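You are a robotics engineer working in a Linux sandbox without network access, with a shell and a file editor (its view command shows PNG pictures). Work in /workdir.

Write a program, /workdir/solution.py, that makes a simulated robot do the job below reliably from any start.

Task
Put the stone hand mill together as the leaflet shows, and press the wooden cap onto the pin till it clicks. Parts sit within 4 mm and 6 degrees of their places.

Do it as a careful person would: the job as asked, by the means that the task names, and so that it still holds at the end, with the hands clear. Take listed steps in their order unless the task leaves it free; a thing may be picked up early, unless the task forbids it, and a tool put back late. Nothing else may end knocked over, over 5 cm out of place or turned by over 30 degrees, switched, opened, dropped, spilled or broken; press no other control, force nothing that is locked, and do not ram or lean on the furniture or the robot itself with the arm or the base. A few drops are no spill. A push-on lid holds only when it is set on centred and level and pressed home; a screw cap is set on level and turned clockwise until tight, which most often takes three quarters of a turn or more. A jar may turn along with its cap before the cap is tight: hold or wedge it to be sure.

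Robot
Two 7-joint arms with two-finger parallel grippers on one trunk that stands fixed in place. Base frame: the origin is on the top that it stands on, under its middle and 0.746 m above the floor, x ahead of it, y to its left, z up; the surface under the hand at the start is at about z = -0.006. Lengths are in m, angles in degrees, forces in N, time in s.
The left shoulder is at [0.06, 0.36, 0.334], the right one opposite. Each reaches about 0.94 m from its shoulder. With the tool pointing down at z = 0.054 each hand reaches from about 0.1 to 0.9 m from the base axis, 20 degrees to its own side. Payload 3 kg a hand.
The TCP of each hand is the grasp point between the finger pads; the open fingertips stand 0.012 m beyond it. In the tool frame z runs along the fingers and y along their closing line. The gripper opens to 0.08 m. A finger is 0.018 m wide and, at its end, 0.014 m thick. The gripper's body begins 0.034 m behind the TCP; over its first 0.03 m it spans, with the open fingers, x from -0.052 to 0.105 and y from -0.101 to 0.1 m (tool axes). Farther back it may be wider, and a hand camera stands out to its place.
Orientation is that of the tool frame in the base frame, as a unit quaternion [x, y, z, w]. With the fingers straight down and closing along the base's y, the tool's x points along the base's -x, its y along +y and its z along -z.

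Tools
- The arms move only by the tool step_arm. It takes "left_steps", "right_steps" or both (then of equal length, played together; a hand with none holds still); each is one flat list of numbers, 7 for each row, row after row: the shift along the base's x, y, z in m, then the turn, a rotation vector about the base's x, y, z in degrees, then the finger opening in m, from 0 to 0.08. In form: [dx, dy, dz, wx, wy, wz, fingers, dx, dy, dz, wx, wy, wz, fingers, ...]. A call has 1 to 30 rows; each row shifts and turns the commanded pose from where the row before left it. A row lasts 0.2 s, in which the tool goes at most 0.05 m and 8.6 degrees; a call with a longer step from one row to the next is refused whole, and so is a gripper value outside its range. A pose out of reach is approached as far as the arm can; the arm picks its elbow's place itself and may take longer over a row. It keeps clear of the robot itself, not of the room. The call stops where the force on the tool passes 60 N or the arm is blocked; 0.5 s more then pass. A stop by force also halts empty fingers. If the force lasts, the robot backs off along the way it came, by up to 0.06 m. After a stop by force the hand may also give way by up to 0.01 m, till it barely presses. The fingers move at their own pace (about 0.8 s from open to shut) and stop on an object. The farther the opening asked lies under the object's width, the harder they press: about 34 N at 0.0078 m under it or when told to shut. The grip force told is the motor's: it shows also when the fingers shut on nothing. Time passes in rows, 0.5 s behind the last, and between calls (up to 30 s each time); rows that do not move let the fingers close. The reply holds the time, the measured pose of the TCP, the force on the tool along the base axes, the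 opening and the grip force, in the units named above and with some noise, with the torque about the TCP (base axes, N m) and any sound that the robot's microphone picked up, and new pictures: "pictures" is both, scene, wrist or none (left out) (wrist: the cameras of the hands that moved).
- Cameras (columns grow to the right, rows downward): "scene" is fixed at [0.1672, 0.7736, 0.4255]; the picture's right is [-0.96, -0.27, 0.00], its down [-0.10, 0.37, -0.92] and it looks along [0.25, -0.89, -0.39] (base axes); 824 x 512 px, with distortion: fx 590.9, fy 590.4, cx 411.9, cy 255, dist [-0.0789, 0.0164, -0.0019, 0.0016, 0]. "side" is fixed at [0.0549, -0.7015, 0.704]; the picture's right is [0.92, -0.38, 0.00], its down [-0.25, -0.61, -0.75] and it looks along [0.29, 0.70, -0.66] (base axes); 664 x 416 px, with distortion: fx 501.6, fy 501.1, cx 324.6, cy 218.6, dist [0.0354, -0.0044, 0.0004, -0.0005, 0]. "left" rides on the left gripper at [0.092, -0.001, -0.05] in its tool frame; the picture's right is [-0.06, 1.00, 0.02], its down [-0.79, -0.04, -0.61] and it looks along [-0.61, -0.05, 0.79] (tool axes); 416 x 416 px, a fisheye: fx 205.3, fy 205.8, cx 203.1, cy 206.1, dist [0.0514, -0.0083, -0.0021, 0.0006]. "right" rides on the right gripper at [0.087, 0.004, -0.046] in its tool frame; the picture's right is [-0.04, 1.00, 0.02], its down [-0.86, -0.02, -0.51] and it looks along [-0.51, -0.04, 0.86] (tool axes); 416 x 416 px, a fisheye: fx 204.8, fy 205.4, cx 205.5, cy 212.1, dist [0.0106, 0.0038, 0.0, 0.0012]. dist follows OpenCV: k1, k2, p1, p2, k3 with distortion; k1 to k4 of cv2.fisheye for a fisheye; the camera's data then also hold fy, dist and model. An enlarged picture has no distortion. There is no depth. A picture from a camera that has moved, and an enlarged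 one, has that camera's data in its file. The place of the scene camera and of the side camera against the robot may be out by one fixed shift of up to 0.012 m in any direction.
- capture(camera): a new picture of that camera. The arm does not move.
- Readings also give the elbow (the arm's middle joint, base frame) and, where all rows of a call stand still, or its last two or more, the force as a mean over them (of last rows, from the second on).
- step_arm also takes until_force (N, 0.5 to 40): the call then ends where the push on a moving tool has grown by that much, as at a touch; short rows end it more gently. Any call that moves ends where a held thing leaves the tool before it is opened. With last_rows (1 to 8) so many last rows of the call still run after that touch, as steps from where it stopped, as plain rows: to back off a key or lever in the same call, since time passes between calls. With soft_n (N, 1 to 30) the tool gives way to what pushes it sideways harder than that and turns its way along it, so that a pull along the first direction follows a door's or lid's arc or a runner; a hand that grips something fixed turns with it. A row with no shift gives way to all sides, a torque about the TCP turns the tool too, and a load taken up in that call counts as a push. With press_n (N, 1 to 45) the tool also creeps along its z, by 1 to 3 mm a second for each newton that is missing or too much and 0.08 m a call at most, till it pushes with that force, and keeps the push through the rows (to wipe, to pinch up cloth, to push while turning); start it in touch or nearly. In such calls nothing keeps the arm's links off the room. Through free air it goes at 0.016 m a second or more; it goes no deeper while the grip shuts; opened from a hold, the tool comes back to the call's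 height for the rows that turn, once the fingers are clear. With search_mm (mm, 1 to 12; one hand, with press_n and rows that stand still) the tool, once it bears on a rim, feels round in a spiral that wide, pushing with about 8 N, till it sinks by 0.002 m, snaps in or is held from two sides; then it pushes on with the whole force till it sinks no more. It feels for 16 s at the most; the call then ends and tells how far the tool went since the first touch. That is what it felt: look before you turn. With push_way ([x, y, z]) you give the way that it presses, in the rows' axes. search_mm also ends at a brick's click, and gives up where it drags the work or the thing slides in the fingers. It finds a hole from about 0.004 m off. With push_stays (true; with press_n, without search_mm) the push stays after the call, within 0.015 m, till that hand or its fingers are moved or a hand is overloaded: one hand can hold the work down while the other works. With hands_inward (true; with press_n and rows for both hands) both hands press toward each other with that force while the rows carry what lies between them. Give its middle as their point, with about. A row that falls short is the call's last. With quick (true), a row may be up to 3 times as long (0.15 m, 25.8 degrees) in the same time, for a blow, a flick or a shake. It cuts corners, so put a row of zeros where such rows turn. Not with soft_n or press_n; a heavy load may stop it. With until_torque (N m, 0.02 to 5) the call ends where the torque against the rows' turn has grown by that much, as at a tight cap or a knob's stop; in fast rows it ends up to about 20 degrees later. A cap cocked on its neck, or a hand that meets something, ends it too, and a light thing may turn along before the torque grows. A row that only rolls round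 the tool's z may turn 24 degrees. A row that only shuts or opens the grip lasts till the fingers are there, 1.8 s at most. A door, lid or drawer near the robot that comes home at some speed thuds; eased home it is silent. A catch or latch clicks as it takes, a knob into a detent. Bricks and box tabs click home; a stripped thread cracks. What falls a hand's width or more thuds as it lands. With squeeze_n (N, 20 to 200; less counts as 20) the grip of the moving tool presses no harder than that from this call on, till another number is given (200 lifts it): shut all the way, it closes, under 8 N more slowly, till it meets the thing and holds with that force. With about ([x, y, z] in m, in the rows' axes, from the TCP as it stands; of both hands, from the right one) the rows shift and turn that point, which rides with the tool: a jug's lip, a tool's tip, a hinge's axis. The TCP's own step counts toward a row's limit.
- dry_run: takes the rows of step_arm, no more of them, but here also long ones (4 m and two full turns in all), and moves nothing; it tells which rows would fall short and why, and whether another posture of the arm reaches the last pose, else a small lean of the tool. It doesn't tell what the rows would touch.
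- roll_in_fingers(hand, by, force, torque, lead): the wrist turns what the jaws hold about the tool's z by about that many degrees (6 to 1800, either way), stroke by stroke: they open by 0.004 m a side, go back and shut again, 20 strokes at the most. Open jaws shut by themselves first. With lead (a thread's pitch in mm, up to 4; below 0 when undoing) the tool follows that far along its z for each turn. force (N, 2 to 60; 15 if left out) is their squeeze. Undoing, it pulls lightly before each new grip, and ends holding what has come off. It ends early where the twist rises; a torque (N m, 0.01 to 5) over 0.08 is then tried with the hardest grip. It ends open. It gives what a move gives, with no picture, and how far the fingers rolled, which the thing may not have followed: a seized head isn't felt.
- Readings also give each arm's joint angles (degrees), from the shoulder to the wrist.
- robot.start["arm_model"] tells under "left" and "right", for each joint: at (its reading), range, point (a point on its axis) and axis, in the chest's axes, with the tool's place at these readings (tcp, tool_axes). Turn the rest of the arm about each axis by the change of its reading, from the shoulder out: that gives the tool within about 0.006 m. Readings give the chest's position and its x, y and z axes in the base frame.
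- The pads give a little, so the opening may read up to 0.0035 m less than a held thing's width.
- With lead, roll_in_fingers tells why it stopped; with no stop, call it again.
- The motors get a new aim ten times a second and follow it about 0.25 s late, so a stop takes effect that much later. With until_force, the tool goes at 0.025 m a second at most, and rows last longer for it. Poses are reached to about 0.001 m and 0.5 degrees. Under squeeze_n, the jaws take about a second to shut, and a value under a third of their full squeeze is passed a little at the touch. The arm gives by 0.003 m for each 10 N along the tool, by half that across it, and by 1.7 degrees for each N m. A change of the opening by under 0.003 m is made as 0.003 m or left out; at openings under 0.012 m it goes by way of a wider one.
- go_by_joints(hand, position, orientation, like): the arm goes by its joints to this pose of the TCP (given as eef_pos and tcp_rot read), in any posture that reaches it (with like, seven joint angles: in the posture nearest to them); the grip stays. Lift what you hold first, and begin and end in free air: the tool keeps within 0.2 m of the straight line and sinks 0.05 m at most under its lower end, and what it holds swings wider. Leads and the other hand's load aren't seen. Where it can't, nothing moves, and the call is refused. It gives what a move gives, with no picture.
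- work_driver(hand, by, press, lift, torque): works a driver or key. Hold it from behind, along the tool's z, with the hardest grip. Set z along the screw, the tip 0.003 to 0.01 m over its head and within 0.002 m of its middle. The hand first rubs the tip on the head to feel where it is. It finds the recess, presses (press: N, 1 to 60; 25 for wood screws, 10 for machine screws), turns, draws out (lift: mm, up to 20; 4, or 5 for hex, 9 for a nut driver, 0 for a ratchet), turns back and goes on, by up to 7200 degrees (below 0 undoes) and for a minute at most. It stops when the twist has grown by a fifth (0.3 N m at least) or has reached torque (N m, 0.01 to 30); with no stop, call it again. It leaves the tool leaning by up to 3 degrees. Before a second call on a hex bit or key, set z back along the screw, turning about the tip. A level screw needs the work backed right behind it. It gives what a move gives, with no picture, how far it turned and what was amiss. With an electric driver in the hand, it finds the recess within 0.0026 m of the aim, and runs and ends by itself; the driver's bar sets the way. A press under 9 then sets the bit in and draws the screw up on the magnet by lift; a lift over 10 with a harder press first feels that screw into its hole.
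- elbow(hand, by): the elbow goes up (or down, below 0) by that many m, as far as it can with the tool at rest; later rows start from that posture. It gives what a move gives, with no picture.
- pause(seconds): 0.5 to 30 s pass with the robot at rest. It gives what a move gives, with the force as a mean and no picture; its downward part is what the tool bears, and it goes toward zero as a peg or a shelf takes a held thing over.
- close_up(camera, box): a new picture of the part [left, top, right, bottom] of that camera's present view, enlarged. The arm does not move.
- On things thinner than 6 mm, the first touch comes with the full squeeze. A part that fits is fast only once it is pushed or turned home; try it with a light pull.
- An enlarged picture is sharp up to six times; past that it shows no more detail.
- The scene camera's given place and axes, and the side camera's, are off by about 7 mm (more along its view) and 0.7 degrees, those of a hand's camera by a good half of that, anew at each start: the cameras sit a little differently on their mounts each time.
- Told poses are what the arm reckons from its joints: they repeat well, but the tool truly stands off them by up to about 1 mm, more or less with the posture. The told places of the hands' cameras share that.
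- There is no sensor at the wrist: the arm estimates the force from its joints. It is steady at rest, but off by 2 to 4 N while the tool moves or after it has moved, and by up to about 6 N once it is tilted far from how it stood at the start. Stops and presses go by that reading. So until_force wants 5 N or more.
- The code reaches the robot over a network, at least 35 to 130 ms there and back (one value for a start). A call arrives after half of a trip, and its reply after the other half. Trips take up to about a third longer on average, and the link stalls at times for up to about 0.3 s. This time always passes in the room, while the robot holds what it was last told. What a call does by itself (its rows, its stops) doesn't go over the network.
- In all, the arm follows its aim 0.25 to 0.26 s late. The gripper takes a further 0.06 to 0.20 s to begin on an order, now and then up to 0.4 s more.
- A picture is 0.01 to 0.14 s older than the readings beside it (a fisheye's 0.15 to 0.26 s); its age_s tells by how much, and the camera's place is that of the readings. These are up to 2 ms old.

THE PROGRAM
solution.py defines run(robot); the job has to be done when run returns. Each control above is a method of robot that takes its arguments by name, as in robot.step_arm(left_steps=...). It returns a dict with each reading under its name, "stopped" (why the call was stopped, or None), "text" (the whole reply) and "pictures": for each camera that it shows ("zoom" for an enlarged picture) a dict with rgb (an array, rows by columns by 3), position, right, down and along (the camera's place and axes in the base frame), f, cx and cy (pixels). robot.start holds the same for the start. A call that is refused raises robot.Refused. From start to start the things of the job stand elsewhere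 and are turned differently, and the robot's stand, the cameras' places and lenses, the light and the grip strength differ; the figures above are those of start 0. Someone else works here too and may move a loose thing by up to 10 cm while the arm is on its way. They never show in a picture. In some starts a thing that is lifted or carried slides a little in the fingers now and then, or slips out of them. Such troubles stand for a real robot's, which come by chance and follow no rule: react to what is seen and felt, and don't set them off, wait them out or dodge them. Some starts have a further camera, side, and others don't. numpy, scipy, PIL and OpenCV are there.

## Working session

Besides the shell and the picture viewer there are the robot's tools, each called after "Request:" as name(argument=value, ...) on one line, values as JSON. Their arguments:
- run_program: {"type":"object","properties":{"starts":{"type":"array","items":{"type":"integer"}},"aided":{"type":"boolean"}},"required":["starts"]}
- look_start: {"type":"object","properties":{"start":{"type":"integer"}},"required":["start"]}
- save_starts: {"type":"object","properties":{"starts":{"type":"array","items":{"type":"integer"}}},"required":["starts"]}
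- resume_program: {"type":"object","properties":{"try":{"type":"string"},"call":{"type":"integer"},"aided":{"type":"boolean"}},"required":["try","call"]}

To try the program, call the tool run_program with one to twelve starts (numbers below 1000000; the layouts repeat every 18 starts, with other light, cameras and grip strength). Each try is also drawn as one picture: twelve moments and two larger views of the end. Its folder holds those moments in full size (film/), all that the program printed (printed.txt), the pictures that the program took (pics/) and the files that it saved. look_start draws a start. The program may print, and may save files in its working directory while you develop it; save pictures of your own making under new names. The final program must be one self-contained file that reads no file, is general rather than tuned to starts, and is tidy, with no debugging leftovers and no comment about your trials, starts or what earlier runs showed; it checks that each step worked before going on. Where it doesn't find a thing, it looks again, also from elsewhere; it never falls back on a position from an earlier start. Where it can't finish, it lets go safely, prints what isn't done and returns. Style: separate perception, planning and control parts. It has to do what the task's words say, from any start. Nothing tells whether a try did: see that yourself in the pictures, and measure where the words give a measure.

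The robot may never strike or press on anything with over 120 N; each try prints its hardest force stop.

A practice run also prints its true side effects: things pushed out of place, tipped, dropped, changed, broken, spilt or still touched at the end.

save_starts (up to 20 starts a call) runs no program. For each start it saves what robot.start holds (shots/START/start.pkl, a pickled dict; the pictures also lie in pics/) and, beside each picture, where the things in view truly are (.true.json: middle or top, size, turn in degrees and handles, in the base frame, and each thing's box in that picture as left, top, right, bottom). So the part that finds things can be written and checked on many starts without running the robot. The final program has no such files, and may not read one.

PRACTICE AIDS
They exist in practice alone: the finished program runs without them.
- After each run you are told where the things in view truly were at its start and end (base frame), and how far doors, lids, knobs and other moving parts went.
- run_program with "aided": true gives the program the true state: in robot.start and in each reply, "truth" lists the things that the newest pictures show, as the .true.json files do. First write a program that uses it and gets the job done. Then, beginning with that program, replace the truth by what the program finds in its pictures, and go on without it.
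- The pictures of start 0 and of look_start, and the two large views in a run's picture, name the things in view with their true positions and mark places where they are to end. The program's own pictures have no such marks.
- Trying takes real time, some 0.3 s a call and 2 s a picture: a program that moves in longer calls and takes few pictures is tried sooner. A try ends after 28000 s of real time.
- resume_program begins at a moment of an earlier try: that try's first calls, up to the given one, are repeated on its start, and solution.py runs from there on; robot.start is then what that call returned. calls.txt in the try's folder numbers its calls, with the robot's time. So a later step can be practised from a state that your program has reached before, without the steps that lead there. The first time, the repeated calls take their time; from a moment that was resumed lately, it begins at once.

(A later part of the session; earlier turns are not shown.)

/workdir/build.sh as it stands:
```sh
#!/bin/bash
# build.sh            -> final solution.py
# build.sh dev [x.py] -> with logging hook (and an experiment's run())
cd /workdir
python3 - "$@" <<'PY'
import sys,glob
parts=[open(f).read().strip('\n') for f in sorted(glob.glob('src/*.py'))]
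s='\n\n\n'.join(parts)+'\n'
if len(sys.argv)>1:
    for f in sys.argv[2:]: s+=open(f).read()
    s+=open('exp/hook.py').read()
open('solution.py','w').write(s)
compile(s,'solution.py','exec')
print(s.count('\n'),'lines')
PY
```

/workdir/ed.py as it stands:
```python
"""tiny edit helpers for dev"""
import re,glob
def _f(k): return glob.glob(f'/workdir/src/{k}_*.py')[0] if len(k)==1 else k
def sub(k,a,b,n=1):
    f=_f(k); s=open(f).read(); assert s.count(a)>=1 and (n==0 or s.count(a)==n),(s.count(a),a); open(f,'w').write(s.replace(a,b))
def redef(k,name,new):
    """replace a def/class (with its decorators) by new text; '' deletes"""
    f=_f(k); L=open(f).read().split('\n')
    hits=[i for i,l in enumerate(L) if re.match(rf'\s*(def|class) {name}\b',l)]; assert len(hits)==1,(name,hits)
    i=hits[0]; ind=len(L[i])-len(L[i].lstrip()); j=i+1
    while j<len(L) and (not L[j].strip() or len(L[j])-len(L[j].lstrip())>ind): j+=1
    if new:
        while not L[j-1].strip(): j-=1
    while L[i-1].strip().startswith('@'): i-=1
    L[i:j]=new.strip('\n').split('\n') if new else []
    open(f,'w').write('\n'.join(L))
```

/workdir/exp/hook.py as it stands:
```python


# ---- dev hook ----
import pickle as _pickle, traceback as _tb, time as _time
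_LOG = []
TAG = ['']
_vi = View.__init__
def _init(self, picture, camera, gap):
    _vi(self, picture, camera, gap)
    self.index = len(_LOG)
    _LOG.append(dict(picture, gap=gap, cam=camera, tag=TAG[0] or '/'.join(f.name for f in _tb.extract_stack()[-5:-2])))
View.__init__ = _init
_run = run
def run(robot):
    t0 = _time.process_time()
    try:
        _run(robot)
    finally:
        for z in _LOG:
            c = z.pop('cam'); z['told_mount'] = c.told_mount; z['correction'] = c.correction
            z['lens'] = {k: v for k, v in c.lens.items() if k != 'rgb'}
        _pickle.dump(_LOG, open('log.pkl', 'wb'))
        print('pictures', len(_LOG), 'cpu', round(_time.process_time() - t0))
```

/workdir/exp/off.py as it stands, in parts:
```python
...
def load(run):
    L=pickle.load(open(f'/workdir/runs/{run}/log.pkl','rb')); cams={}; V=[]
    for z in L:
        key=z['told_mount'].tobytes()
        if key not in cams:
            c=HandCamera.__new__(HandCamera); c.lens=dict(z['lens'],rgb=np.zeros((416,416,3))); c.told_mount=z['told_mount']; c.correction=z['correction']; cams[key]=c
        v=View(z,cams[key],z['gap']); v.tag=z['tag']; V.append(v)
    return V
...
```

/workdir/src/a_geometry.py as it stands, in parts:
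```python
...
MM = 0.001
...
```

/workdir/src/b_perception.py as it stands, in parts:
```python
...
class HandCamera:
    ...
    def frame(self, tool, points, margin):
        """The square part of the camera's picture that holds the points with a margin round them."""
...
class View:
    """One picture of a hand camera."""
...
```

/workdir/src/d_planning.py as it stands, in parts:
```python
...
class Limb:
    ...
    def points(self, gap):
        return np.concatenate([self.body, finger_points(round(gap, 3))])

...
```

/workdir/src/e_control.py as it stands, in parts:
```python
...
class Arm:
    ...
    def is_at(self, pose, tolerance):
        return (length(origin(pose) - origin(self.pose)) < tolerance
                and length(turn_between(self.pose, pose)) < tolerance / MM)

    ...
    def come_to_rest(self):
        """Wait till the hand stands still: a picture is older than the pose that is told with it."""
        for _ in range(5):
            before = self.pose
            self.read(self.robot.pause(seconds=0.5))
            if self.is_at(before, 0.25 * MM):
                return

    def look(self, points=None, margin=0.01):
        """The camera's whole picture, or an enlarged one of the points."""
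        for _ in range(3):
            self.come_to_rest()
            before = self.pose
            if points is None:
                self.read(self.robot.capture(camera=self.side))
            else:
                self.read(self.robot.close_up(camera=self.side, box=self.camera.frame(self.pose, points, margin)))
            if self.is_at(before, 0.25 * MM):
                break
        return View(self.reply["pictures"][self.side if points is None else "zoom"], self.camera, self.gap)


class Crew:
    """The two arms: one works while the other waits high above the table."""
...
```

Request:
run_program(starts=[19,20,21,22,23,24])

```text
start 19: the program crashed; ended at 12 s after 11 calls; force stops 0; side effects: none; picture: runs/016_start19/film.png
truly, at the start (base frame, m): stone mill base middle [0.354, 0.097, 0.028], turned -105.0 degrees; steel pivot pin middle [0.352, -0.1, 0.042], turned -15.0 degrees; upper millstone middle [0.339, 0.367, 0.025], turned -6.0 degrees; wooden bridge middle [0.427, -0.207, 0.014], turned -144.0 degrees; wooden mill handle middle [0.25, -0.26, 0.045], turned -156.0 degrees; wooden pin cap middle [0.191, -0.253, 0.01], turned -56.0 degrees; hand mill leaflet middle [0.584, 0.128, 0.132], turned -91.0 degrees; square beech board middle [0.328, 0.329, 0.005], turned -87.0 degrees; beech socket board middle [0.306, -0.143, 0.011], turned -92.0 degrees
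truly, at the end (base frame, m): stone mill base middle [0.354, 0.097, 0.028], turned -105.0 degrees; steel pivot pin middle [0.352, -0.1, 0.042], turned -15.0 degrees; upper millstone middle [0.339, 0.367, 0.025], turned -6.0 degrees; wooden bridge middle [0.427, -0.207, 0.014], turned -144.0 degrees; wooden mill handle middle [0.25, -0.26, 0.045], turned -156.0 degrees; wooden pin cap middle [0.191, -0.253, 0.01], turned -56.0 degrees; square beech board middle [0.328, 0.329, 0.005], turned -87.0 degrees; hand mill leaflet middle [0.584, 0.128, 0.132], turned -91.0 degrees
pictures 0 cpu 0
Traceback (most recent call last):
  File "solution.py", line 1847, in run
    _run(robot)
    ~~~~^^^^^^^
  File "solution.py", line 1768, in run
    job.assemble()
    ~~~~~~~~~~~~^^
  File "solution.py", line 1746, in assemble
    self.do_step(self.open_steps()[0])
    ~~~~~~~~~~~~^^^^^^^^^^^^^^^^^^^^^^
  File "solution.py", line 1725, in do_step
    self.scout.take_stock()
    ~~~~~~~~~~~~~~~~~~~~~^^
  File "solution.py", line 1790, in g
    t0 = _time.process_time(); r = f(*a, **k)
                                   ~^^^^^^^^^
  File "solution.py", line 1446, in take_stock
    self.find_base(first)
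    ~~~~~~~~~~~~~~^^^^^^^
  File "solution.py", line 1790, in g
    t0 = _time.process_time(); r = f(*a, **k)
                                   ~^^^^^^^^^
  File "solution.py", line 1381, in find_base
    views += [arm.look() for offset in offsets
              ~~~~~~~~^^
  File "solution.py", line 1298, in look
    self.read(self.robot.capture(camera=self.side))
    ~~~~~~~~~^^^^^^^^^^^^^^^^^^^^^^^^^^^^^^^^^^^^^^
  File "solution.py", line 1215, in read
    self.pose = shift(reply[f"{self.side}_eef_pos"])
                      ~~~~~^^^^^^^^^^^^^^^^^^^^^^^^
KeyError: 'left_eef_pos'

start 20: the program crashed; ended at 12 s after 11 calls; force stops 0; side effects: none; picture: runs/016_start20/film.png
truly, at the start (base frame, m): stone mill base middle [0.313, 0.055, 0.024], turned -93.0 degrees; steel pivot pin middle [0.342, -0.153, 0.038], turned 14.0 degrees; upper millstone middle [0.347, 0.384, 0.018], turned 26.0 degrees; wooden bridge middle [0.218, -0.122, 0.013], turned -3.0 degrees; wooden mill handle middle [0.295, -0.314, 0.042], turned 152.0 degrees; wooden pin cap middle [0.18, -0.175, 0.004], turned -154.0 degrees; hand mill leaflet middle [0.558, 0.044, 0.125], turned -97.0 degrees; beech socket board middle [0.304, -0.178, 0.005], turned -85.0 degrees; square beech board middle [0.334, 0.328, -0.003], turned -87.0 degrees
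truly, at the end (base frame, m): stone mill base middle [0.313, 0.055, 0.024], turned -93.0 degrees; steel pivot pin middle [0.342, -0.153, 0.038], turned 14.0 degrees; upper millstone middle [0.347, 0.384, 0.018], turned 26.0 degrees; wooden bridge middle [0.218, -0.122, 0.013], turned -3.0 degrees; wooden mill handle middle [0.295, -0.314, 0.042], turned 152.0 degrees; wooden pin cap middle [0.18, -0.175, 0.004], turned -154.0 degrees; hand mill leaflet middle [0.558, 0.044, 0.125], turned -97.0 degrees; square beech board middle [0.334, 0.328, -0.003], turned -87.0 degrees
pictures 0 cpu 0
Traceback (most recent call last):
  File "solution.py", line 1847, in run
    _run(robot)
    ~~~~^^^^^^^
  File "solution.py", line 1768, in run
    job.assemble()
    ~~~~~~~~~~~~^^
  File "solution.py", line 1746, in assemble
    self.do_step(self.open_steps()[0])
    ~~~~~~~~~~~~^^^^^^^^^^^^^^^^^^^^^^
  File "solution.py", line 1725, in do_step
    self.scout.take_stock()
    ~~~~~~~~~~~~~~~~~~~~~^^
  File "solution.py", line 1790, in g
    t0 = _time.process_time(); r = f(*a, **k)
                                   ~^^^^^^^^^
  File "solution.py", line 1446, in take_stock
    self.find_base(first)
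    ~~~~~~~~~~~~~~^^^^^^^
  File "solution.py", line 1790, in g
    t0 = _time.process_time(); r = f(*a, **k)
                                   ~^^^^^^^^^
  File "solution.py", line 1381, in find_base
    views += [arm.look() for offset in offsets
              ~~~~~~~~^^
  File "solution.py", line 1298, in look
    self.read(self.robot.capture(camera=self.side))
    ~~~~~~~~~^^^^^^^^^^^^^^^^^^^^^^^^^^^^^^^^^^^^^^
  File "solution.py", line 1215, in read
    self.pose = shift(reply[f"{self.side}_eef_pos"])
                      ~~~~~^^^^^^^^^^^^^^^^^^^^^^^^
KeyError: 'left_eef_pos'

start 21: the program crashed; ended at 12 s after 11 calls; force stops 0; side effects: none; picture: runs/016_start21/film.png
truly, at the start (base frame, m): stone mill base middle [0.247, 0.014, 0.026], turned -81.0 degrees; steel pivot pin middle [0.346, -0.182, 0.039], turned 23.0 degrees; upper millstone middle [0.316, 0.283, 0.022], turned -88.0 degrees; wooden bridge middle [0.238, -0.355, 0.013], turned 129.0 degrees; wooden mill handle middle [0.394, -0.202, 0.042], turned -150.0 degrees; wooden pin cap middle [0.399, -0.316, 0.008], turned -78.0 degrees; hand mill leaflet middle [0.544, 0.009, 0.131], turned -90.0 degrees; beech socket board middle [0.292, -0.252, 0.009], turned -89.0 degrees; square beech board middle [0.3, 0.255, 0.003], turned -96.0 degrees
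truly, at the end (base frame, m): stone mill base middle [0.247, 0.014, 0.026], turned -81.0 degrees; steel pivot pin middle [0.346, -0.182, 0.039], turned 23.0 degrees; upper millstone middle [0.316, 0.283, 0.022], turned -88.0 degrees; wooden bridge middle [0.238, -0.355, 0.013], turned 129.0 degrees; wooden mill handle middle [0.394, -0.202, 0.042], turned -150.0 degrees; wooden pin cap middle [0.399, -0.316, 0.008], turned -78.0 degrees; square beech board middle [0.3, 0.255, 0.003], turned -96.0 degrees; hand mill leaflet middle [0.544, 0.009, 0.131], turned -90.0 degrees
pictures 0 cpu 0
Traceback (most recent call last):
  File "solution.py", line 1847, in run
    _run(robot)
    ~~~~^^^^^^^
  File "solution.py", line 1768, in run
    job.assemble()
    ~~~~~~~~~~~~^^
  File "solution.py", line 1746, in assemble
    self.do_step(self.open_steps()[0])
    ~~~~~~~~~~~~^^^^^^^^^^^^^^^^^^^^^^
  File "solution.py", line 1725, in do_step
    self.scout.take_stock()
    ~~~~~~~~~~~~~~~~~~~~~^^
  File "solution.py", line 1790, in g
    t0 = _time.process_time(); r = f(*a, **k)
                                   ~^^^^^^^^^
  File "solution.py", line 1446, in take_stock
    self.find_base(first)
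    ~~~~~~~~~~~~~~^^^^^^^
  File "solution.py", line 1790, in g
    t0 = _time.process_time(); r = f(*a, **k)
                                   ~^^^^^^^^^
  File "solution.py", line 1381, in find_base
    views += [arm.look() for offset in offsets
              ~~~~~~~~^^
  File "solution.py", line 1298, in look
    self.read(self.robot.capture(camera=self.side))
    ~~~~~~~~~^^^^^^^^^^^^^^^^^^^^^^^^^^^^^^^^^^^^^^
  File "solution.py", line 1215, in read
    self.pose = shift(reply[f"{self.side}_eef_pos"])
                      ~~~~~^^^^^^^^^^^^^^^^^^^^^^^^
KeyError: 'left_eef_pos'

start 22: the program crashed; ended at 12 s after 11 calls; force stops 0; side effects: none; picture: runs/016_start22/film.png
truly, at the start (base frame, m): stone mill base middle [0.278, 0.12, 0.02], turned -84.0 degrees; steel pivot pin middle [0.279, -0.118, 0.034], turned -134.0 degrees; upper millstone middle [0.262, 0.374, 0.016], turned 72.0 degrees; wooden bridge middle [0.144, -0.076, 0.006], turned 141.0 degrees; wooden mill handle middle [0.224, -0.274, 0.037], turned -64.0 degrees; wooden pin cap middle [0.324, -0.164, 0.012], turned 93.0 degrees; hand mill leaflet middle [0.515, 0.085, 0.124], turned -92.0 degrees; square beech board middle [0.308, 0.359, -0.004], turned -64.0 degrees; beech socket board middle [0.245, -0.151, 0.003], turned -108.0 degrees
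truly, at the end (base frame, m): stone mill base middle [0.278, 0.12, 0.02], turned -84.0 degrees; steel pivot pin middle [0.279, -0.118, 0.034], turned -134.0 degrees; upper millstone middle [0.262, 0.374, 0.016], turned 72.0 degrees; wooden bridge middle [0.144, -0.076, 0.006], turned 141.0 degrees; wooden mill handle middle [0.224, -0.274, 0.037], turned -64.0 degrees; wooden pin cap middle [0.324, -0.164, 0.012], turned 93.0 degrees; square beech board middle [0.308, 0.359, -0.004], turned -64.0 degrees; hand mill leaflet middle [0.515, 0.085, 0.124], turned -92.0 degrees
pictures 0 cpu 0
Traceback (most recent call last):
  File "solution.py", line 1847, in run
    _run(robot)
    ~~~~^^^^^^^
  File "solution.py", line 1768, in run
    job.assemble()
    ~~~~~~~~~~~~^^
  File "solution.py", line 1746, in assemble
    self.do_step(self.open_steps()[0])
    ~~~~~~~~~~~~^^^^^^^^^^^^^^^^^^^^^^
  File "solution.py", line 1725, in do_step
    self.scout.take_stock()
    ~~~~~~~~~~~~~~~~~~~~~^^
  File "solution.py", line 1790, in g
    t0 = _time.process_time(); r = f(*a, **k)
                                   ~^^^^^^^^^
  File "solution.py", line 1446, in take_stock
    self.find_base(first)
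    ~~~~~~~~~~~~~~^^^^^^^
  File "solution.py", line 1790, in g
    t0 = _time.process_time(); r = f(*a, **k)
                                   ~^^^^^^^^^
  File "solution.py", line 1381, in find_base
    views += [arm.look() for offset in offsets
              ~~~~~~~~^^
  File "solution.py", line 1298, in look
    self.read(self.robot.capture(camera=self.side))
    ~~~~~~~~~^^^^^^^^^^^^^^^^^^^^^^^^^^^^^^^^^^^^^^
  File "solution.py", line 1215, in read
    self.pose = shift(reply[f"{self.side}_eef_pos"])
                      ~~~~~^^^^^^^^^^^^^^^^^^^^^^^^
KeyError: 'left_eef_pos'

start 23: the program crashed; ended at 13 s after 11 calls; force stops 0; side effects: none; picture: runs/016_start23/film.png
truly, at the start (base frame, m): stone mill base middle [0.276, 0.0, 0.028], turned -98.0 degrees; steel pivot pin middle [0.331, -0.194, 0.043], turned 146.0 degrees; upper millstone middle [0.248, 0.266, 0.024], turned 150.0 degrees; wooden bridge middle [0.41, -0.349, 0.008], turned -89.0 degrees; wooden mill handle middle [0.42, -0.226, 0.046], turned 100.0 degrees; wooden pin cap middle [0.345, -0.364, 0.009], turned -66.0 degrees; hand mill leaflet middle [0.53, 0.037, 0.13], turned -83.0 degrees; square beech board middle [0.264, 0.281, 0.002], turned -69.0 degrees; beech socket board middle [0.287, -0.246, 0.01], turned -85.0 degrees
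truly, at the end (base frame, m): stone mill base middle [0.276, 0.0, 0.028], turned -98.0 degrees; steel pivot pin middle [0.331, -0.194, 0.043], turned 146.0 degrees; upper millstone middle [0.248, 0.266, 0.024], turned 150.0 degrees; wooden bridge middle [0.41, -0.349, 0.008], turned -89.0 degrees; wooden mill handle middle [0.42, -0.226, 0.046], turned 100.0 degrees; wooden pin cap middle [0.345, -0.364, 0.009], turned -66.0 degrees; hand mill leaflet middle [0.53, 0.037, 0.13], turned -83.0 degrees; square beech board middle [0.264, 0.281, 0.002], turned -69.0 degrees
pictures 0 cpu 0
Traceback (most recent call last):
  File "solution.py", line 1847, in run
    _run(robot)
    ~~~~^^^^^^^
  File "solution.py", line 1768, in run
    job.assemble()
    ~~~~~~~~~~~~^^
  File "solution.py", line 1746, in assemble
    self.do_step(self.open_steps()[0])
    ~~~~~~~~~~~~^^^^^^^^^^^^^^^^^^^^^^
  File "solution.py", line 1725, in do_step
    self.scout.take_stock()
    ~~~~~~~~~~~~~~~~~~~~~^^
  File "solution.py", line 1790, in g
    t0 = _time.process_time(); r = f(*a, **k)
                                   ~^^^^^^^^^
  File "solution.py", line 1446, in take_stock
    self.find_base(first)
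    ~~~~~~~~~~~~~~^^^^^^^
  File "solution.py", line 1790, in g
    t0 = _time.process_time(); r = f(*a, **k)
                                   ~^^^^^^^^^
  File "solution.py", line 1381, in find_base
    views += [arm.look() for offset in offsets
              ~~~~~~~~^^
  File "solution.py", line 1298, in look
    self.read(self.robot.capture(camera=self.side))
    ~~~~~~~~~^^^^^^^^^^^^^^^^^^^^^^^^^^^^^^^^^^^^^^
  File "solution.py", line 1215, in read
    self.pose = shift(reply[f"{self.side}_eef_pos"])
                      ~~~~~^^^^^^^^^^^^^^^^^^^^^^^^
KeyError: 'left_eef_pos'

start 24: the program crashed; ended at 13 s after 11 calls; force stops 0; side effects: none; picture: runs/016_start24/film.png
truly, at the start (base frame, m): stone mill base middle [0.351, -0.027, 0.019], turned -92.0 degrees; steel pivot pin middle [0.375, -0.245, 0.032], turned -72.0 degrees; upper millstone middle [0.304, 0.245, 0.016], turned 127.0 degrees; wooden bridge middle [0.242, -0.389, 0.002], turned 96.0 degrees; wooden mill handle middle [0.435, -0.235, 0.035], turned -9.0 degrees; wooden pin cap middle [0.217, -0.265, 0.003], turned -156.0 degrees; hand mill leaflet middle [0.611, 0.006, 0.125], turned -85.0 degrees; beech socket board middle [0.337, -0.291, 0.004], turned -85.0 degrees; square beech board middle [0.28, 0.18, -0.003], turned -82.0 degrees
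truly, at the end (base frame, m): stone mill base middle [0.351, -0.027, 0.019], turned -92.0 degrees; steel pivot pin middle [0.375, -0.245, 0.032], turned -72.0 degrees; upper millstone middle [0.304, 0.245, 0.016], turned 127.0 degrees; wooden bridge middle [0.242, -0.389, 0.002], turned 96.0 degrees; wooden mill handle middle [0.435, -0.235, 0.035], turned -9.0 degrees; wooden pin cap middle [0.217, -0.265, 0.003], turned -156.0 degrees; square beech board middle [0.28, 0.18, -0.003], turned -82.0 degrees; hand mill leaflet middle [0.611, 0.006, 0.125], turned -85.0 degrees
pictures 0 cpu 0
Traceback (most recent call last):
  File "solution.py", line 1847, in run
    _run(robot)
    ~~~~^^^^^^^
  File "solution.py", line 1768, in run
    job.assemble()
    ~~~~~~~~~~~~^^
  File "solution.py", line 1746, in assemble
    self.do_step(self.open_steps()[0])
    ~~~~~~~~~~~~^^^^^^^^^^^^^^^^^^^^^^
  File "solution.py", line 1725, in do_step
    self.scout.take_stock()
    ~~~~~~~~~~~~~~~~~~~~~^^
  File "solution.py", line 1790, in g
    t0 = _time.process_time(); r = f(*a, **k)
                                   ~^^^^^^^^^
  File "solution.py", line 1446, in take_stock
    self.find_base(first)
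    ~~~~~~~~~~~~~~^^^^^^^
  File "solution.py", line 1790, in g
    t0 = _time.process_time(); r = f(*a, **k)
                                   ~^^^^^^^^^
  File "solution.py", line 1381, in find_base
    views += [arm.look() for offset in offsets
              ~~~~~~~~^^
  File "solution.py", line 1298, in look
    self.read(self.robot.capture(camera=self.side))
    ~~~~~~~~~^^^^^^^^^^^^^^^^^^^^^^^^^^^^^^^^^^^^^^
  File "solution.py", line 1215, in read
    self.pose = shift(reply[f"{self.side}_eef_pos"])
                      ~~~~~^^^^^^^^^^^^^^^^^^^^^^^^
KeyError: 'left_eef_pos'
```

```bash
cd /workdir && python3 - <<'EOF'
from ed import *
redef('e','look','''
    def look(self, points=None, margin=0.01):
        """The camera's whole picture, or an enlarged one of the points."""
        for _ in range(3):
            self.come_to_rest()
            if points is None:
                picture = self.robot.capture(camera=self.side)["pictures"][self.side]
            else:
                box = self.camera.frame(self.pose, points, margin)
                picture = self.robot.close_up(camera=self.side, box=box)["pictures"]["zoom"]
            view = View(picture, self.camera, self.gap)
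            if self.is_at(view.tool, 0.4 * MM):
                break
        return view
''')
sub('exp/hook.py','''        _run(robot)
    finally:''','''        _run(robot)
    except Exception as e:
        open('crash.txt', 'w').write(_tb.format_exc()); print('CRASH', repr(e))
    finally:''')
EOF
rm -rf runs/016_*; ./build.sh dev exp/trace.py
```

```text
1856 lines
```

Request:
run_program(starts=[19,20,21,22,23,24])

```text
start 19: the program ran to its end; ended at 658 s after 560 calls; force stops 0; side effects: none; picture: runs/017_start19/film.png
truly, at the start (base frame, m): stone mill base middle [0.354, 0.097, 0.028], turned -105.0 degrees; steel pivot pin middle [0.352, -0.1, 0.042], turned -15.0 degrees; upper millstone middle [0.339, 0.367, 0.025], turned -6.0 degrees; wooden bridge middle [0.427, -0.207, 0.014], turned -144.0 degrees; wooden mill handle middle [0.25, -0.26, 0.045], turned -156.0 degrees; wooden pin cap middle [0.191, -0.253, 0.01], turned -56.0 degrees; hand mill leaflet middle [0.584, 0.128, 0.132], turned -91.0 degrees; square beech board middle [0.328, 0.329, 0.005], turned -87.0 degrees; beech socket board middle [0.306, -0.143, 0.011], turned -92.0 degrees
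truly, at the end (base frame, m): stone mill base middle [0.354, 0.097, 0.028], turned -105.0 degrees; steel pivot pin middle [0.354, 0.097, 0.066], turned -3.0 degrees; upper millstone middle [0.354, 0.099, 0.066], turned -30.0 degrees; wooden bridge middle [0.355, 0.097, 0.08], turned 150.0 degrees; wooden mill handle middle [0.379, 0.142, 0.105], turned -108.0 degrees; wooden pin cap middle [0.354, 0.097, 0.102], turned 48.0 degrees
The mill is assembled.
pictures 156 cpu 101

start 20: the program ran to its end; ended at 3604 s after 2886 calls; force stops 10, the hardest at 125 N; side effects: none; picture: runs/017_start20/film.png
truly, at the start (base frame, m): stone mill base middle [0.313, 0.055, 0.024], turned -93.0 degrees; steel pivot pin middle [0.342, -0.153, 0.038], turned 14.0 degrees; upper millstone middle [0.347, 0.384, 0.018], turned 26.0 degrees; wooden bridge middle [0.218, -0.122, 0.013], turned -3.0 degrees; wooden mill handle middle [0.295, -0.314, 0.042], turned 152.0 degrees; wooden pin cap middle [0.18, -0.175, 0.004], turned -154.0 degrees; hand mill leaflet middle [0.558, 0.044, 0.125], turned -97.0 degrees; beech socket board middle [0.304, -0.178, 0.005], turned -85.0 degrees; square beech board middle [0.334, 0.328, -0.003], turned -87.0 degrees
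truly, at the end (base frame, m): stone mill base middle [0.313, 0.055, 0.024], turned -93.0 degrees; steel pivot pin middle [0.313, 0.054, 0.064], turned 21.0 degrees; upper millstone middle [0.314, 0.054, 0.064], turned -60.0 degrees; wooden bridge middle [0.313, 0.054, 0.08], turned -60.0 degrees; wooden mill handle middle [0.295, -0.314, 0.042], turned 152.0 degrees; wooden pin cap middle [0.18, -0.175, 0.004], turned -154.0 degrees
Trouble: the pin is not to be found.
Trouble: the right arm was stopped on its way.
Trouble: the right arm was stopped on its way.
Trouble: the pin is not to be found.
Trouble: the pin is not to be found.
Trouble: the right arm was stopped on its way.
Trouble: the pin is not to be found.
Trouble: the pin is not to be found.
Trouble: the right arm was stopped on its way.
Trouble: the pin is not to be found.
Trouble: the pin is not to be found.
Trouble: the right arm was stopped on its way.
Trouble: the right arm was stopped on its way.
Trouble: the pin is not to be found.
Trouble: the pin is not to be found.
Trouble: the right arm was stopped on its way.
Trouble: the right arm was stopped on its way.
Trouble: the pin is not to be found.
Trouble: the pin is not to be found.
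Trouble: the right arm was stopped on its way.
Trouble: the right arm was stopped on its way.
Not done: the pin is not home.
Not done: the cap is not home.
Not done: the handle is not home.
pictures 750 cpu 737

start 21: the program ran to its end; ended at 1647 s after 1569 calls; force stops 0; side effects: none; picture: runs/017_start21/film.png
truly, at the start (base frame, m): stone mill base middle [0.247, 0.014, 0.026], turned -81.0 degrees; steel pivot pin middle [0.346, -0.182, 0.039], turned 23.0 degrees; upper millstone middle [0.316, 0.283, 0.022], turned -88.0 degrees; wooden bridge middle [0.238, -0.355, 0.013], turned 129.0 degrees; wooden mill handle middle [0.394, -0.202, 0.042], turned -150.0 degrees; wooden pin cap middle [0.399, -0.316, 0.008], turned -78.0 degrees; hand mill leaflet middle [0.544, 0.009, 0.131], turned -90.0 degrees; beech socket board middle [0.292, -0.252, 0.009], turned -89.0 degrees; square beech board middle [0.3, 0.255, 0.003], turned -96.0 degrees
truly, at the end (base frame, m): stone mill base middle [0.248, 0.014, 0.026], turned -81.0 degrees; steel pivot pin middle [0.247, 0.014, 0.062], turned 10.0 degrees; upper millstone middle [0.247, 0.014, 0.062], turned -104.0 degrees; wooden bridge middle [0.238, -0.355, 0.013], turned 129.0 degrees; wooden mill handle middle [0.394, -0.202, 0.042], turned -150.0 degrees; wooden pin cap middle [0.399, -0.316, 0.008], turned -78.0 degrees
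Trouble: there is no way to take hold of the bridge.
Trouble: the base has moved.
Trouble: the base has moved.
Trouble: the base has moved.
Trouble: the base has moved.
Trouble: the base has moved.
Trouble: the base has moved.
Trouble: the base has moved.
Trouble: there is no way to take hold of the bridge.
Trouble: the base has moved.
Trouble: the base has moved.
Trouble: the base has moved.
Trouble: there is no way to take hold of the bridge.
Trouble: the base has moved.
Trouble: the base has moved.
Trouble: the base has moved.
Trouble: the base has moved.
Trouble: the base has moved.
Trouble: the base has moved.
Not done: the bridge is not home.
Not done: the cap is not home.
Not done: the handle is not home.
pictures 511 cpu 265

start 22: the program ran to its end; ended at 4525 s after 3519 calls; force stops 0; side effects: pressed on window with the arm or base; picture: runs/017_start22/film.png
truly, at the start (base frame, m): stone mill base middle [0.278, 0.12, 0.02], turned -84.0 degrees; steel pivot pin middle [0.279, -0.118, 0.034], turned -134.0 degrees; upper millstone middle [0.262, 0.374, 0.016], turned 72.0 degrees; wooden bridge middle [0.144, -0.076, 0.006], turned 141.0 degrees; wooden mill handle middle [0.224, -0.274, 0.037], turned -64.0 degrees; wooden pin cap middle [0.324, -0.164, 0.012], turned 93.0 degrees; hand mill leaflet middle [0.515, 0.085, 0.124], turned -92.0 degrees; square beech board middle [0.308, 0.359, -0.004], turned -64.0 degrees; beech socket board middle [0.245, -0.151, 0.003], turned -108.0 degrees
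truly, at the end (base frame, m): stone mill base middle [0.278, 0.12, 0.02], turned -84.0 degrees; steel pivot pin middle [0.279, 0.12, 0.058], turned -111.0 degrees; upper millstone middle [0.279, 0.12, 0.058], turned 75.0 degrees; wooden bridge middle [0.144, -0.076, 0.006], turned 141.0 degrees; wooden mill handle middle [0.224, -0.274, 0.037], turned -64.0 degrees; wooden pin cap middle [0.324, -0.164, 0.012], turned 93.0 degrees
Trouble: the right arm was stopped on its way.
Trouble: the right arm was stopped on its way.
Trouble: the right arm was stopped on its way.
Trouble: the right arm was stopped on its way.
Trouble: the right arm was stopped on its way.
Trouble: the right arm was stopped on its way.
Trouble: the right arm was stopped on its way.
Trouble: the right arm was stopped on its way.
Trouble: the bridge is not to be found.
Trouble: the bridge is not to be found.
Trouble: there is no way to take hold of the bridge.
Trouble: the right arm was stopped on its way.
Trouble: the right arm was stopped on its way.
Trouble: the right arm was stopped on its way.
Trouble: the right arm was stopped on its way.
Trouble: the bridge is not to be found.
Trouble: the bridge is not to be found.
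Trouble: the bridge is not to be found.
Trouble: the bridge is not to be found.
Trouble: there is no way to take hold of the bridge.
Not done: the bridge is not home.
Not done: the cap is not home.
Not done: the handle is not home.
pictures 1024 cpu 844

start 23: the program ran to its end; ended at 2473 s after 1763 calls; force stops 1, the hardest at 78 N; side effects: none; picture: runs/017_start23/film.png
truly, at the start (base frame, m): stone mill base middle [0.276, 0.0, 0.028], turned -98.0 degrees; steel pivot pin middle [0.331, -0.194, 0.043], turned 146.0 degrees; upper millstone middle [0.248, 0.266, 0.024], turned 150.0 degrees; wooden bridge middle [0.41, -0.349, 0.008], turned -89.0 degrees; wooden mill handle middle [0.42, -0.226, 0.046], turned 100.0 degrees; wooden pin cap middle [0.345, -0.364, 0.009], turned -66.0 degrees; hand mill leaflet middle [0.53, 0.037, 0.13], turned -83.0 degrees; square beech board middle [0.264, 0.281, 0.002], turned -69.0 degrees; beech socket board middle [0.287, -0.246, 0.01], turned -85.0 degrees
truly, at the end (base frame, m): stone mill base middle [0.277, 0.0, 0.028], turned -98.0 degrees; steel pivot pin middle [0.277, 0.0, 0.068], turned -179.0 degrees; upper millstone middle [0.276, 0.0, 0.068], turned 60.0 degrees; wooden bridge middle [0.481, -0.441, 0.008], turned 168.0 degrees; wooden mill handle middle [0.421, -0.174, 0.01], turned 160.0 degrees; wooden pin cap middle [0.345, -0.364, 0.009], turned -66.0 degrees
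Trouble: the bridge is not to be found.
Trouble: the bridge is not to be found.
Trouble: the left arm was stopped on its way.
Trouble: the bridge slipped out of the fingers.
Not done: the bridge is not home.
Not done: the cap is not home.
Not done: the handle is not home.
pictures 469 cpu 542

start 24: the program ran to its end; ended at 940 s after 673 calls; force stops 0; side effects: none; picture: runs/017_start24/film.png
truly, at the start (base frame, m): stone mill base middle [0.351, -0.027, 0.019], turned -92.0 degrees; steel pivot pin middle [0.375, -0.245, 0.032], turned -72.0 degrees; upper millstone middle [0.304, 0.245, 0.016], turned 127.0 degrees; wooden bridge middle [0.242, -0.389, 0.002], turned 96.0 degrees; wooden mill handle middle [0.435, -0.235, 0.035], turned -9.0 degrees; wooden pin cap middle [0.217, -0.265, 0.003], turned -156.0 degrees; hand mill leaflet middle [0.611, 0.006, 0.125], turned -85.0 degrees; beech socket board middle [0.337, -0.291, 0.004], turned -85.0 degrees; square beech board middle [0.28, 0.18, -0.003], turned -82.0 degrees
truly, at the end (base frame, m): stone mill base middle [0.353, -0.027, 0.019], turned -92.0 degrees; steel pivot pin middle [0.352, -0.027, 0.055], turned -38.0 degrees; upper millstone middle [0.352, -0.027, 0.055], turned 61.0 degrees; wooden bridge middle [0.242, -0.389, 0.002], turned 96.0 degrees; wooden mill handle middle [0.435, -0.235, 0.035], turned -9.0 degrees; wooden pin cap middle [0.217, -0.265, 0.003], turned -156.0 degrees
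Trouble: there is no way to take hold of the bridge.
Trouble: there is no way to take hold of the bridge.
Trouble: there is no way to take hold of the bridge.
Trouble: there is no way to take hold of the bridge.
Trouble: there is no way to take hold of the bridge.
Trouble: there is no way to take hold of the bridge.
Trouble: there is no way to take hold of the bridge.
Trouble: there is no way to take hold of the bridge.
Trouble: there is no way to take hold of the bridge.
Trouble: there is no way to take hold of the bridge.
Trouble: there is no way to take hold of the bridge.
Not done: the bridge is not home.
Not done: the cap is not home.
Not done: the handle is not home.
pictures 172 cpu 233
```

```bash
cd /workdir; T=runs/017_start20/trace.txt; n=$(grep -n '> locate pin' $T | head -1 | cut -d: -f1); sed -n "$((n-6)),$((n+14))p" $T | cut -c1-230; grep -B3 'passed its limit' $T | head -12 | cut -c1-260; echo ---22; T=runs/017_start22/trace.txt; grep -B6 -m2 '!!' $T | cut -c1-260
```

```text
[454s c354 p88]     l  ask [0. 0. 0.] err [-0.   0.2  0.4] z 95.2 F [ 0.   1.5 -1.5] gap 31.1 
[456s c356 p88] > review
[468s c372 p93]   refine base([312.7  54.9  23.3] y-0 t0.0 q0.72) 1.5s
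[468s c372 p93]   refine bridge([312.2  53.8  78.7] y120 t0.7 q0.62) 1.1s
[468s c372 p93]   refine stone([312.7  54.2  64. ] y-60 t0.4 q0.69) 2.6s
[468s c372 p93]   refine pin([311.6  53.9  63. ] y15 t0.5 q0.28) 1.4s
[468s c372 p93] > locate pin
[468s c372 p93] > look_over left
[468s c372 p93] > survey left
[504s c410 p105]   candidates board([345.  340.7  -2.3] y3 t0.0 q0.39) 3.0s
[504s c410 p105]   candidates board([333.  325.7  -3.1] y3 t0.0 q0.64) 1.6s
[504s c410 p105]   find_board board([333.  325.7  -3.1] y3 t0.0 q0.64) 5.2s
[504s c410 p105] > search pin
[504s c410 p105]   candidates pin([360.   82.7  83. ] y0 t0.0 q0.43) pin([ 342.  -205.3   10.5] y10 t90.0 q0.43) pin([354.  -94.3  10.5] y-140 t90.0 q0.42) pin([ 300.  -274.3   38.1] y0 t0.0 q0.41) 7.1s
[536s c427 p110]   identify pin([358.2  82.2  84.6] y0 t3.7 q0.15) 2.5s
[559s c441 p113]   identify pin([ 344.6 -205.6   13.5] y-178 t102.9 q0.11) 2.5s
[575s c454 p116]   identify pin([353.  -94.   14.5] y-143 t81.4 q0.11) 2.6s
[591s c467 p119]   identify pin([ 299.3 -274.7   56.8] y-0 t171.5 q0.17) 2.1s
[591s c467 p119] > look_over right
[591s c467 p119] > survey right
[620s c497 p127]   candidates board([ 303.  -178.3   -2.3] y6 t0.0 q0.65) 3.0s
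[714s c566 p144]   candidates pin([240.  361.7  -0.2] y90 t90.0 q0.42) pin([ 630.  -394.3   -0.2] y-20 t90.0 q0.41) pin([291.   55.7  87.4] y120 t90.0 q0.40) pin([342.   97.7  87.4] y130 t90.0 q0.39) 6.5s
[732s c573 p145]     dry: left  row 5: the arm would meet the robot's body; short by 0.002 m and 3.0 degrees; no clear posture reaches the las [55, -58, -63, 174, -47, 72, 119]
[742s c581 p147]   identify pin([240.4 362.3  -0.9] y-90 t92.9 q0.20) 1.7s
[752s c585 p147]     r  ask [ 178.7  -41.5 -451.7] err [-33.3   8.   77. ] z 209.4 F [-1.4 -1.3  4. ] gap 80.1 stopped in row 15 (right hand): the force on the tool passed its limit at 84 N (the readings are from after the stop)
--
[778s c612 p153]   find_board rack([ 303.8 -178.3   -2.3] y-85 t0.0 q0.64) 3.3s
[778s c612 p153] > search pin
[778s c612 p153]   candidates pin([ 630.  -394.3   -0.2] y-20 t90.0 q0.43) pin([240.  355.7  -0.2] y90 t90.0 q0.41) pin([339.  100.7  87.4] y130 t90.0 q0.39) pin([291.   55.7  87.4] y120 t90.0 q0.39) 7.3s
[793s c614 p153]     r  ask [ 177.4 -141.5  -58.7] err [-30.3  34.6  13.9] z 146.3 F [-5.5  1.3  4.9] gap 80.1 stopped in row 14 (right hand): the force on the tool passed its limit at 90 N (the readings are from after the stop)
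--
[1360s c1089 p278]   find_board rack([ 303.6 -178.9   -2.3] y-85 t0.0 q0.62) 3.2s
[1360s c1089 p278] > search pin
---22
[264s c247 p73]     r  ask [118.6 -17.5   0.1] err [ 0.1 -0.5 -0.1] z 196.8 F [-1.1  0.2 -0.5] gap 80.0 head pan, tilt: [1.7, 68.2]
[264s c254 p76]   candidates board([ 246.  -151.3   -3.9] y72 t0.0 q0.60) 3.2s
[264s c254 p76]   find_board rack([ 244.8 -151.6   -3.9] y-108 t0.0 q0.52) 3.8s
[264s c254 p76] > search handle
[264s c254 p76]   candidates handle([ 222.  -274.3   37. ] y0 t0.0 q0.55) handle([ 300.  -124.3   46.9] y0 t0.0 q0.46) handle([ 150.  -370.3    3.5] y90 t86.0 q0.45) handle([162.  -91.3  13.4] y140 t86.0 q0.44) 6.1s
[284s c256 p76]     r  ask [-169.6  -75.8   15.7] err [18.3 11.9  3.9] z 216.5 F [ 0.4 -0.3  0. ] gap 80.0 the right forearm leant on something, up to 1201 N head pan, tilt: [1.7, 68.2] hardest press of base, trunk or arm so far: 1194 N stopped in row 14 (righ
[284s c256 p76] !! the right arm was stopped on its way
--
[484s c447 p135]     r  ask [115.  -14.4  -0.1] err [-0.   0.2  0.3] z 196.7 F [-1.4 -1.  -0.6] gap 80.0 head pan, tilt: [1.7, 68.2] hardest press of base, trunk or arm so far: 1194 N
[484s c453 p138]   candidates board([ 246.  -151.3   -4. ] y72 t0.0 q0.58) 3.0s
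[484s c453 p138]   find_board rack([ 245.1 -152.    -4. ] y-108 t0.0 q0.56) 3.6s
[484s c453 p138] > search handle
[484s c453 p138]   candidates handle([ 222.  -274.3   36.9] y0 t0.0 q0.55) handle([132.  -64.3   3.4] y-30 t86.0 q0.41) handle([153.  298.7  13.4] y-90 t86.0 q0.41) handle([150.  -79.3  13.4] y-40 t86.0 q0.41) 7.0s
[504s c455 p138]     r  ask [-193.1  -46.7   15.5] err [20.9 10.7  5.9] z 217.9 F [-1.1  0.1  0.3] gap 80.0 the right forearm leant on something, up to 1199 N head pan, tilt: [1.7, 68.2] hardest press of base, trunk or arm so far: 1195 N stopped in row 15 (rig
[504s c455 p138] !! the right arm was stopped on its way
```

View /workdir/runs/017_start22/film.png

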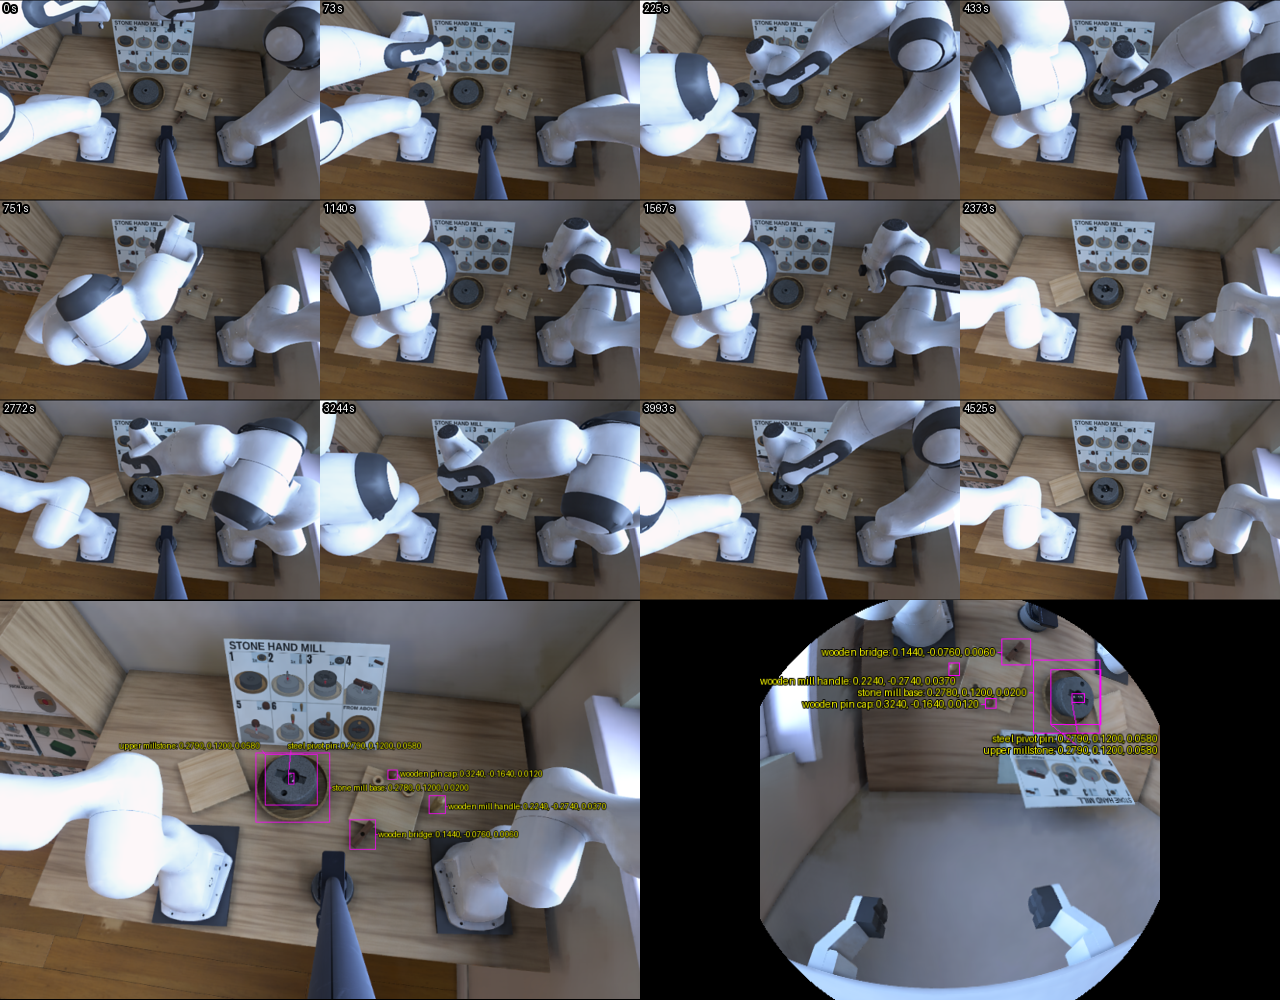

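```bash
cd /workdir && python3 -c "
import pickle,numpy as np
S=pickle.load(open('shots/0/start.pkl','rb')); m=S['arm_model']['right']
for k,v in m.items(): print(k,np.round(v,3).tolist())
for n in range(18):
    S=pickle.load(open(f'shots/{n}/start.pkl','rb')); print(n,np.round(S['left_eef_pos'],2),np.round(S['left_elbow'],2),np.round(S['right_eef_pos'],2),np.round(S['right_elbow'],2),np.round(S['right_joint angles']).astype(int))
"; for s in 21 24; do echo == $s; T=runs/017_start$s/trace.txt; grep -m1 'identify bridge' $T;  n=$(grep -n '> advance bridge' $T | head -1 | cut -d: -f1); sed -n "$n,\$p" $T | sed '/!! /q' | cut -c1-200 | (head -8; echo ...; tail -3); done; grep 'refine base' runs/017_start21/trace.txt | head -5
```

```text
at [2.55, -23.25, 3.92, 142.75, 1.75, 60.5, 5.28]
range [[-164.0, 164.0], [-99.0, 99.0], [-164.0, 164.0], [6.0, 174.0], [-164.0, 164.0], [-33.0, 179.0], [-209.0, 119.0]]
point [[0.06, -0.36, 0.0], [0.06, -0.36, 0.0], [-0.065, -0.366, 0.29], [0.011, -0.356, 0.323], [0.384, -0.32, 0.205], [0.384, -0.32, 0.205], [0.471, -0.312, 0.098]]
axis [[0.0, 0.0, 1.0], [-0.044, 0.999, 0.0], [-0.394, -0.018, 0.919], [-0.107, 0.994, -0.027], [0.866, 0.08, -0.493], [-0.092, 0.996, -0.0], [-0.001, -0.0, -1.0]]
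== 21
[241s c222 p66]   identify bridge([ 238.4 -354.6   12.9] y-51 t10.9 q0.87) 4.0s
[437s c386 p116] > advance bridge
[437s c386 p116]   workable None 1.5s
[437s c387 p116]     dry: right row 20: the arm would meet the robot's body; short by 0.004 m and 1.0 degrees; another posture of the arm reac [-14, -32, 85, 152, 50, 44, 41]
[437s c388 p116]     dry: right row 14: the arm would meet the robot's body; short by 0.02 m and 10.0 degrees; another posture of the arm reac [-14, -32, 85, 152, 50, 44, 41]
[437s c388 p116]   workable None 6.1s
[437s c389 p116]     dry: right row 20: the arm would meet the robot's body; short by 0.004 m and 1.0 degrees; another posture of the arm reac [-14, -32, 85, 152, 50, 44, 41]
[437s c390 p116]     dry: right row 14: the arm would meet the robot's body; short by 0.02 m and 10.0 degrees; another posture of the arm reac [-14, -32, 85, 152, 50, 44, 41]
[437s c391 p116]     dry: right row 24: the arm would meet the robot's body; short by 0.012 m and 0.0 degrees; another posture of the arm reac [-14, -32, 85, 152, 50, 44, 41]
...
== 24
[235s c188 p44]   identify bridge([ 242.3 -389.     2.5] y96 t90.5 q0.81) 4.1s
[406s c319 p80] > advance bridge
[406s c319 p80]   workable None 1.1s
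[406s c319 p80]   workable None 1.4s
[406s c320 p80]     dry: right row 20: joint 2, 4 at its end (1 is at the shoulder); short by 0.016 m and 3.0 degrees; another posture of the [89, 3, -42, 147, 4, 31, 70]
[406s c321 p80]     dry: right row 13: joint 2, 4 at its end (1 is at the shoulder); short by 0.02 m and 9.0 degrees; another posture of the  [89, 3, -42, 147, 4, 31, 70]
[406s c321 p80]   workable None 2.6s
[406s c321 p80] !! there is no way to take hold of the bridge
...
[361s c316 p94]   refine base([247.6  12.7  25.5] y-0 t0.0 q0.72) 1.3s
[437s c386 p116]   refine base([248.   14.7  25.5] y0 t0.0 q0.52) 1.4s
[493s c423 p126]   refine base([248.   14.7  25.5] y0 t0.0 q0.52) 1.3s
[554s c480 p143]   refine base([247.7  14.7  25.5] y0 t0.0 q0.49) 1.5s
[614s c542 p165]   refine base([248.1  14.5  25.5] y0 t0.0 q0.51) 1.3sTraceback (most recent call last):
  File "<string>", line 4, in <module>
    for k,v in m.items(): print(k,np.round(v,3).tolist())
                                  ~~~~~~~~^^^^^
    return _wrapfunc(a, 'round', decimals=decimals, out=out)
    return _wrapit(obj, method, *args, **kwds)
    result = getattr(arr, method)(*args, **kwds)
numpy._core._exceptions._UFuncOutputCastingError: Cannot cast ufunc 'multiply' output from dtype('float64') to dtype('bool') with casting rule 'same_kind'
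```

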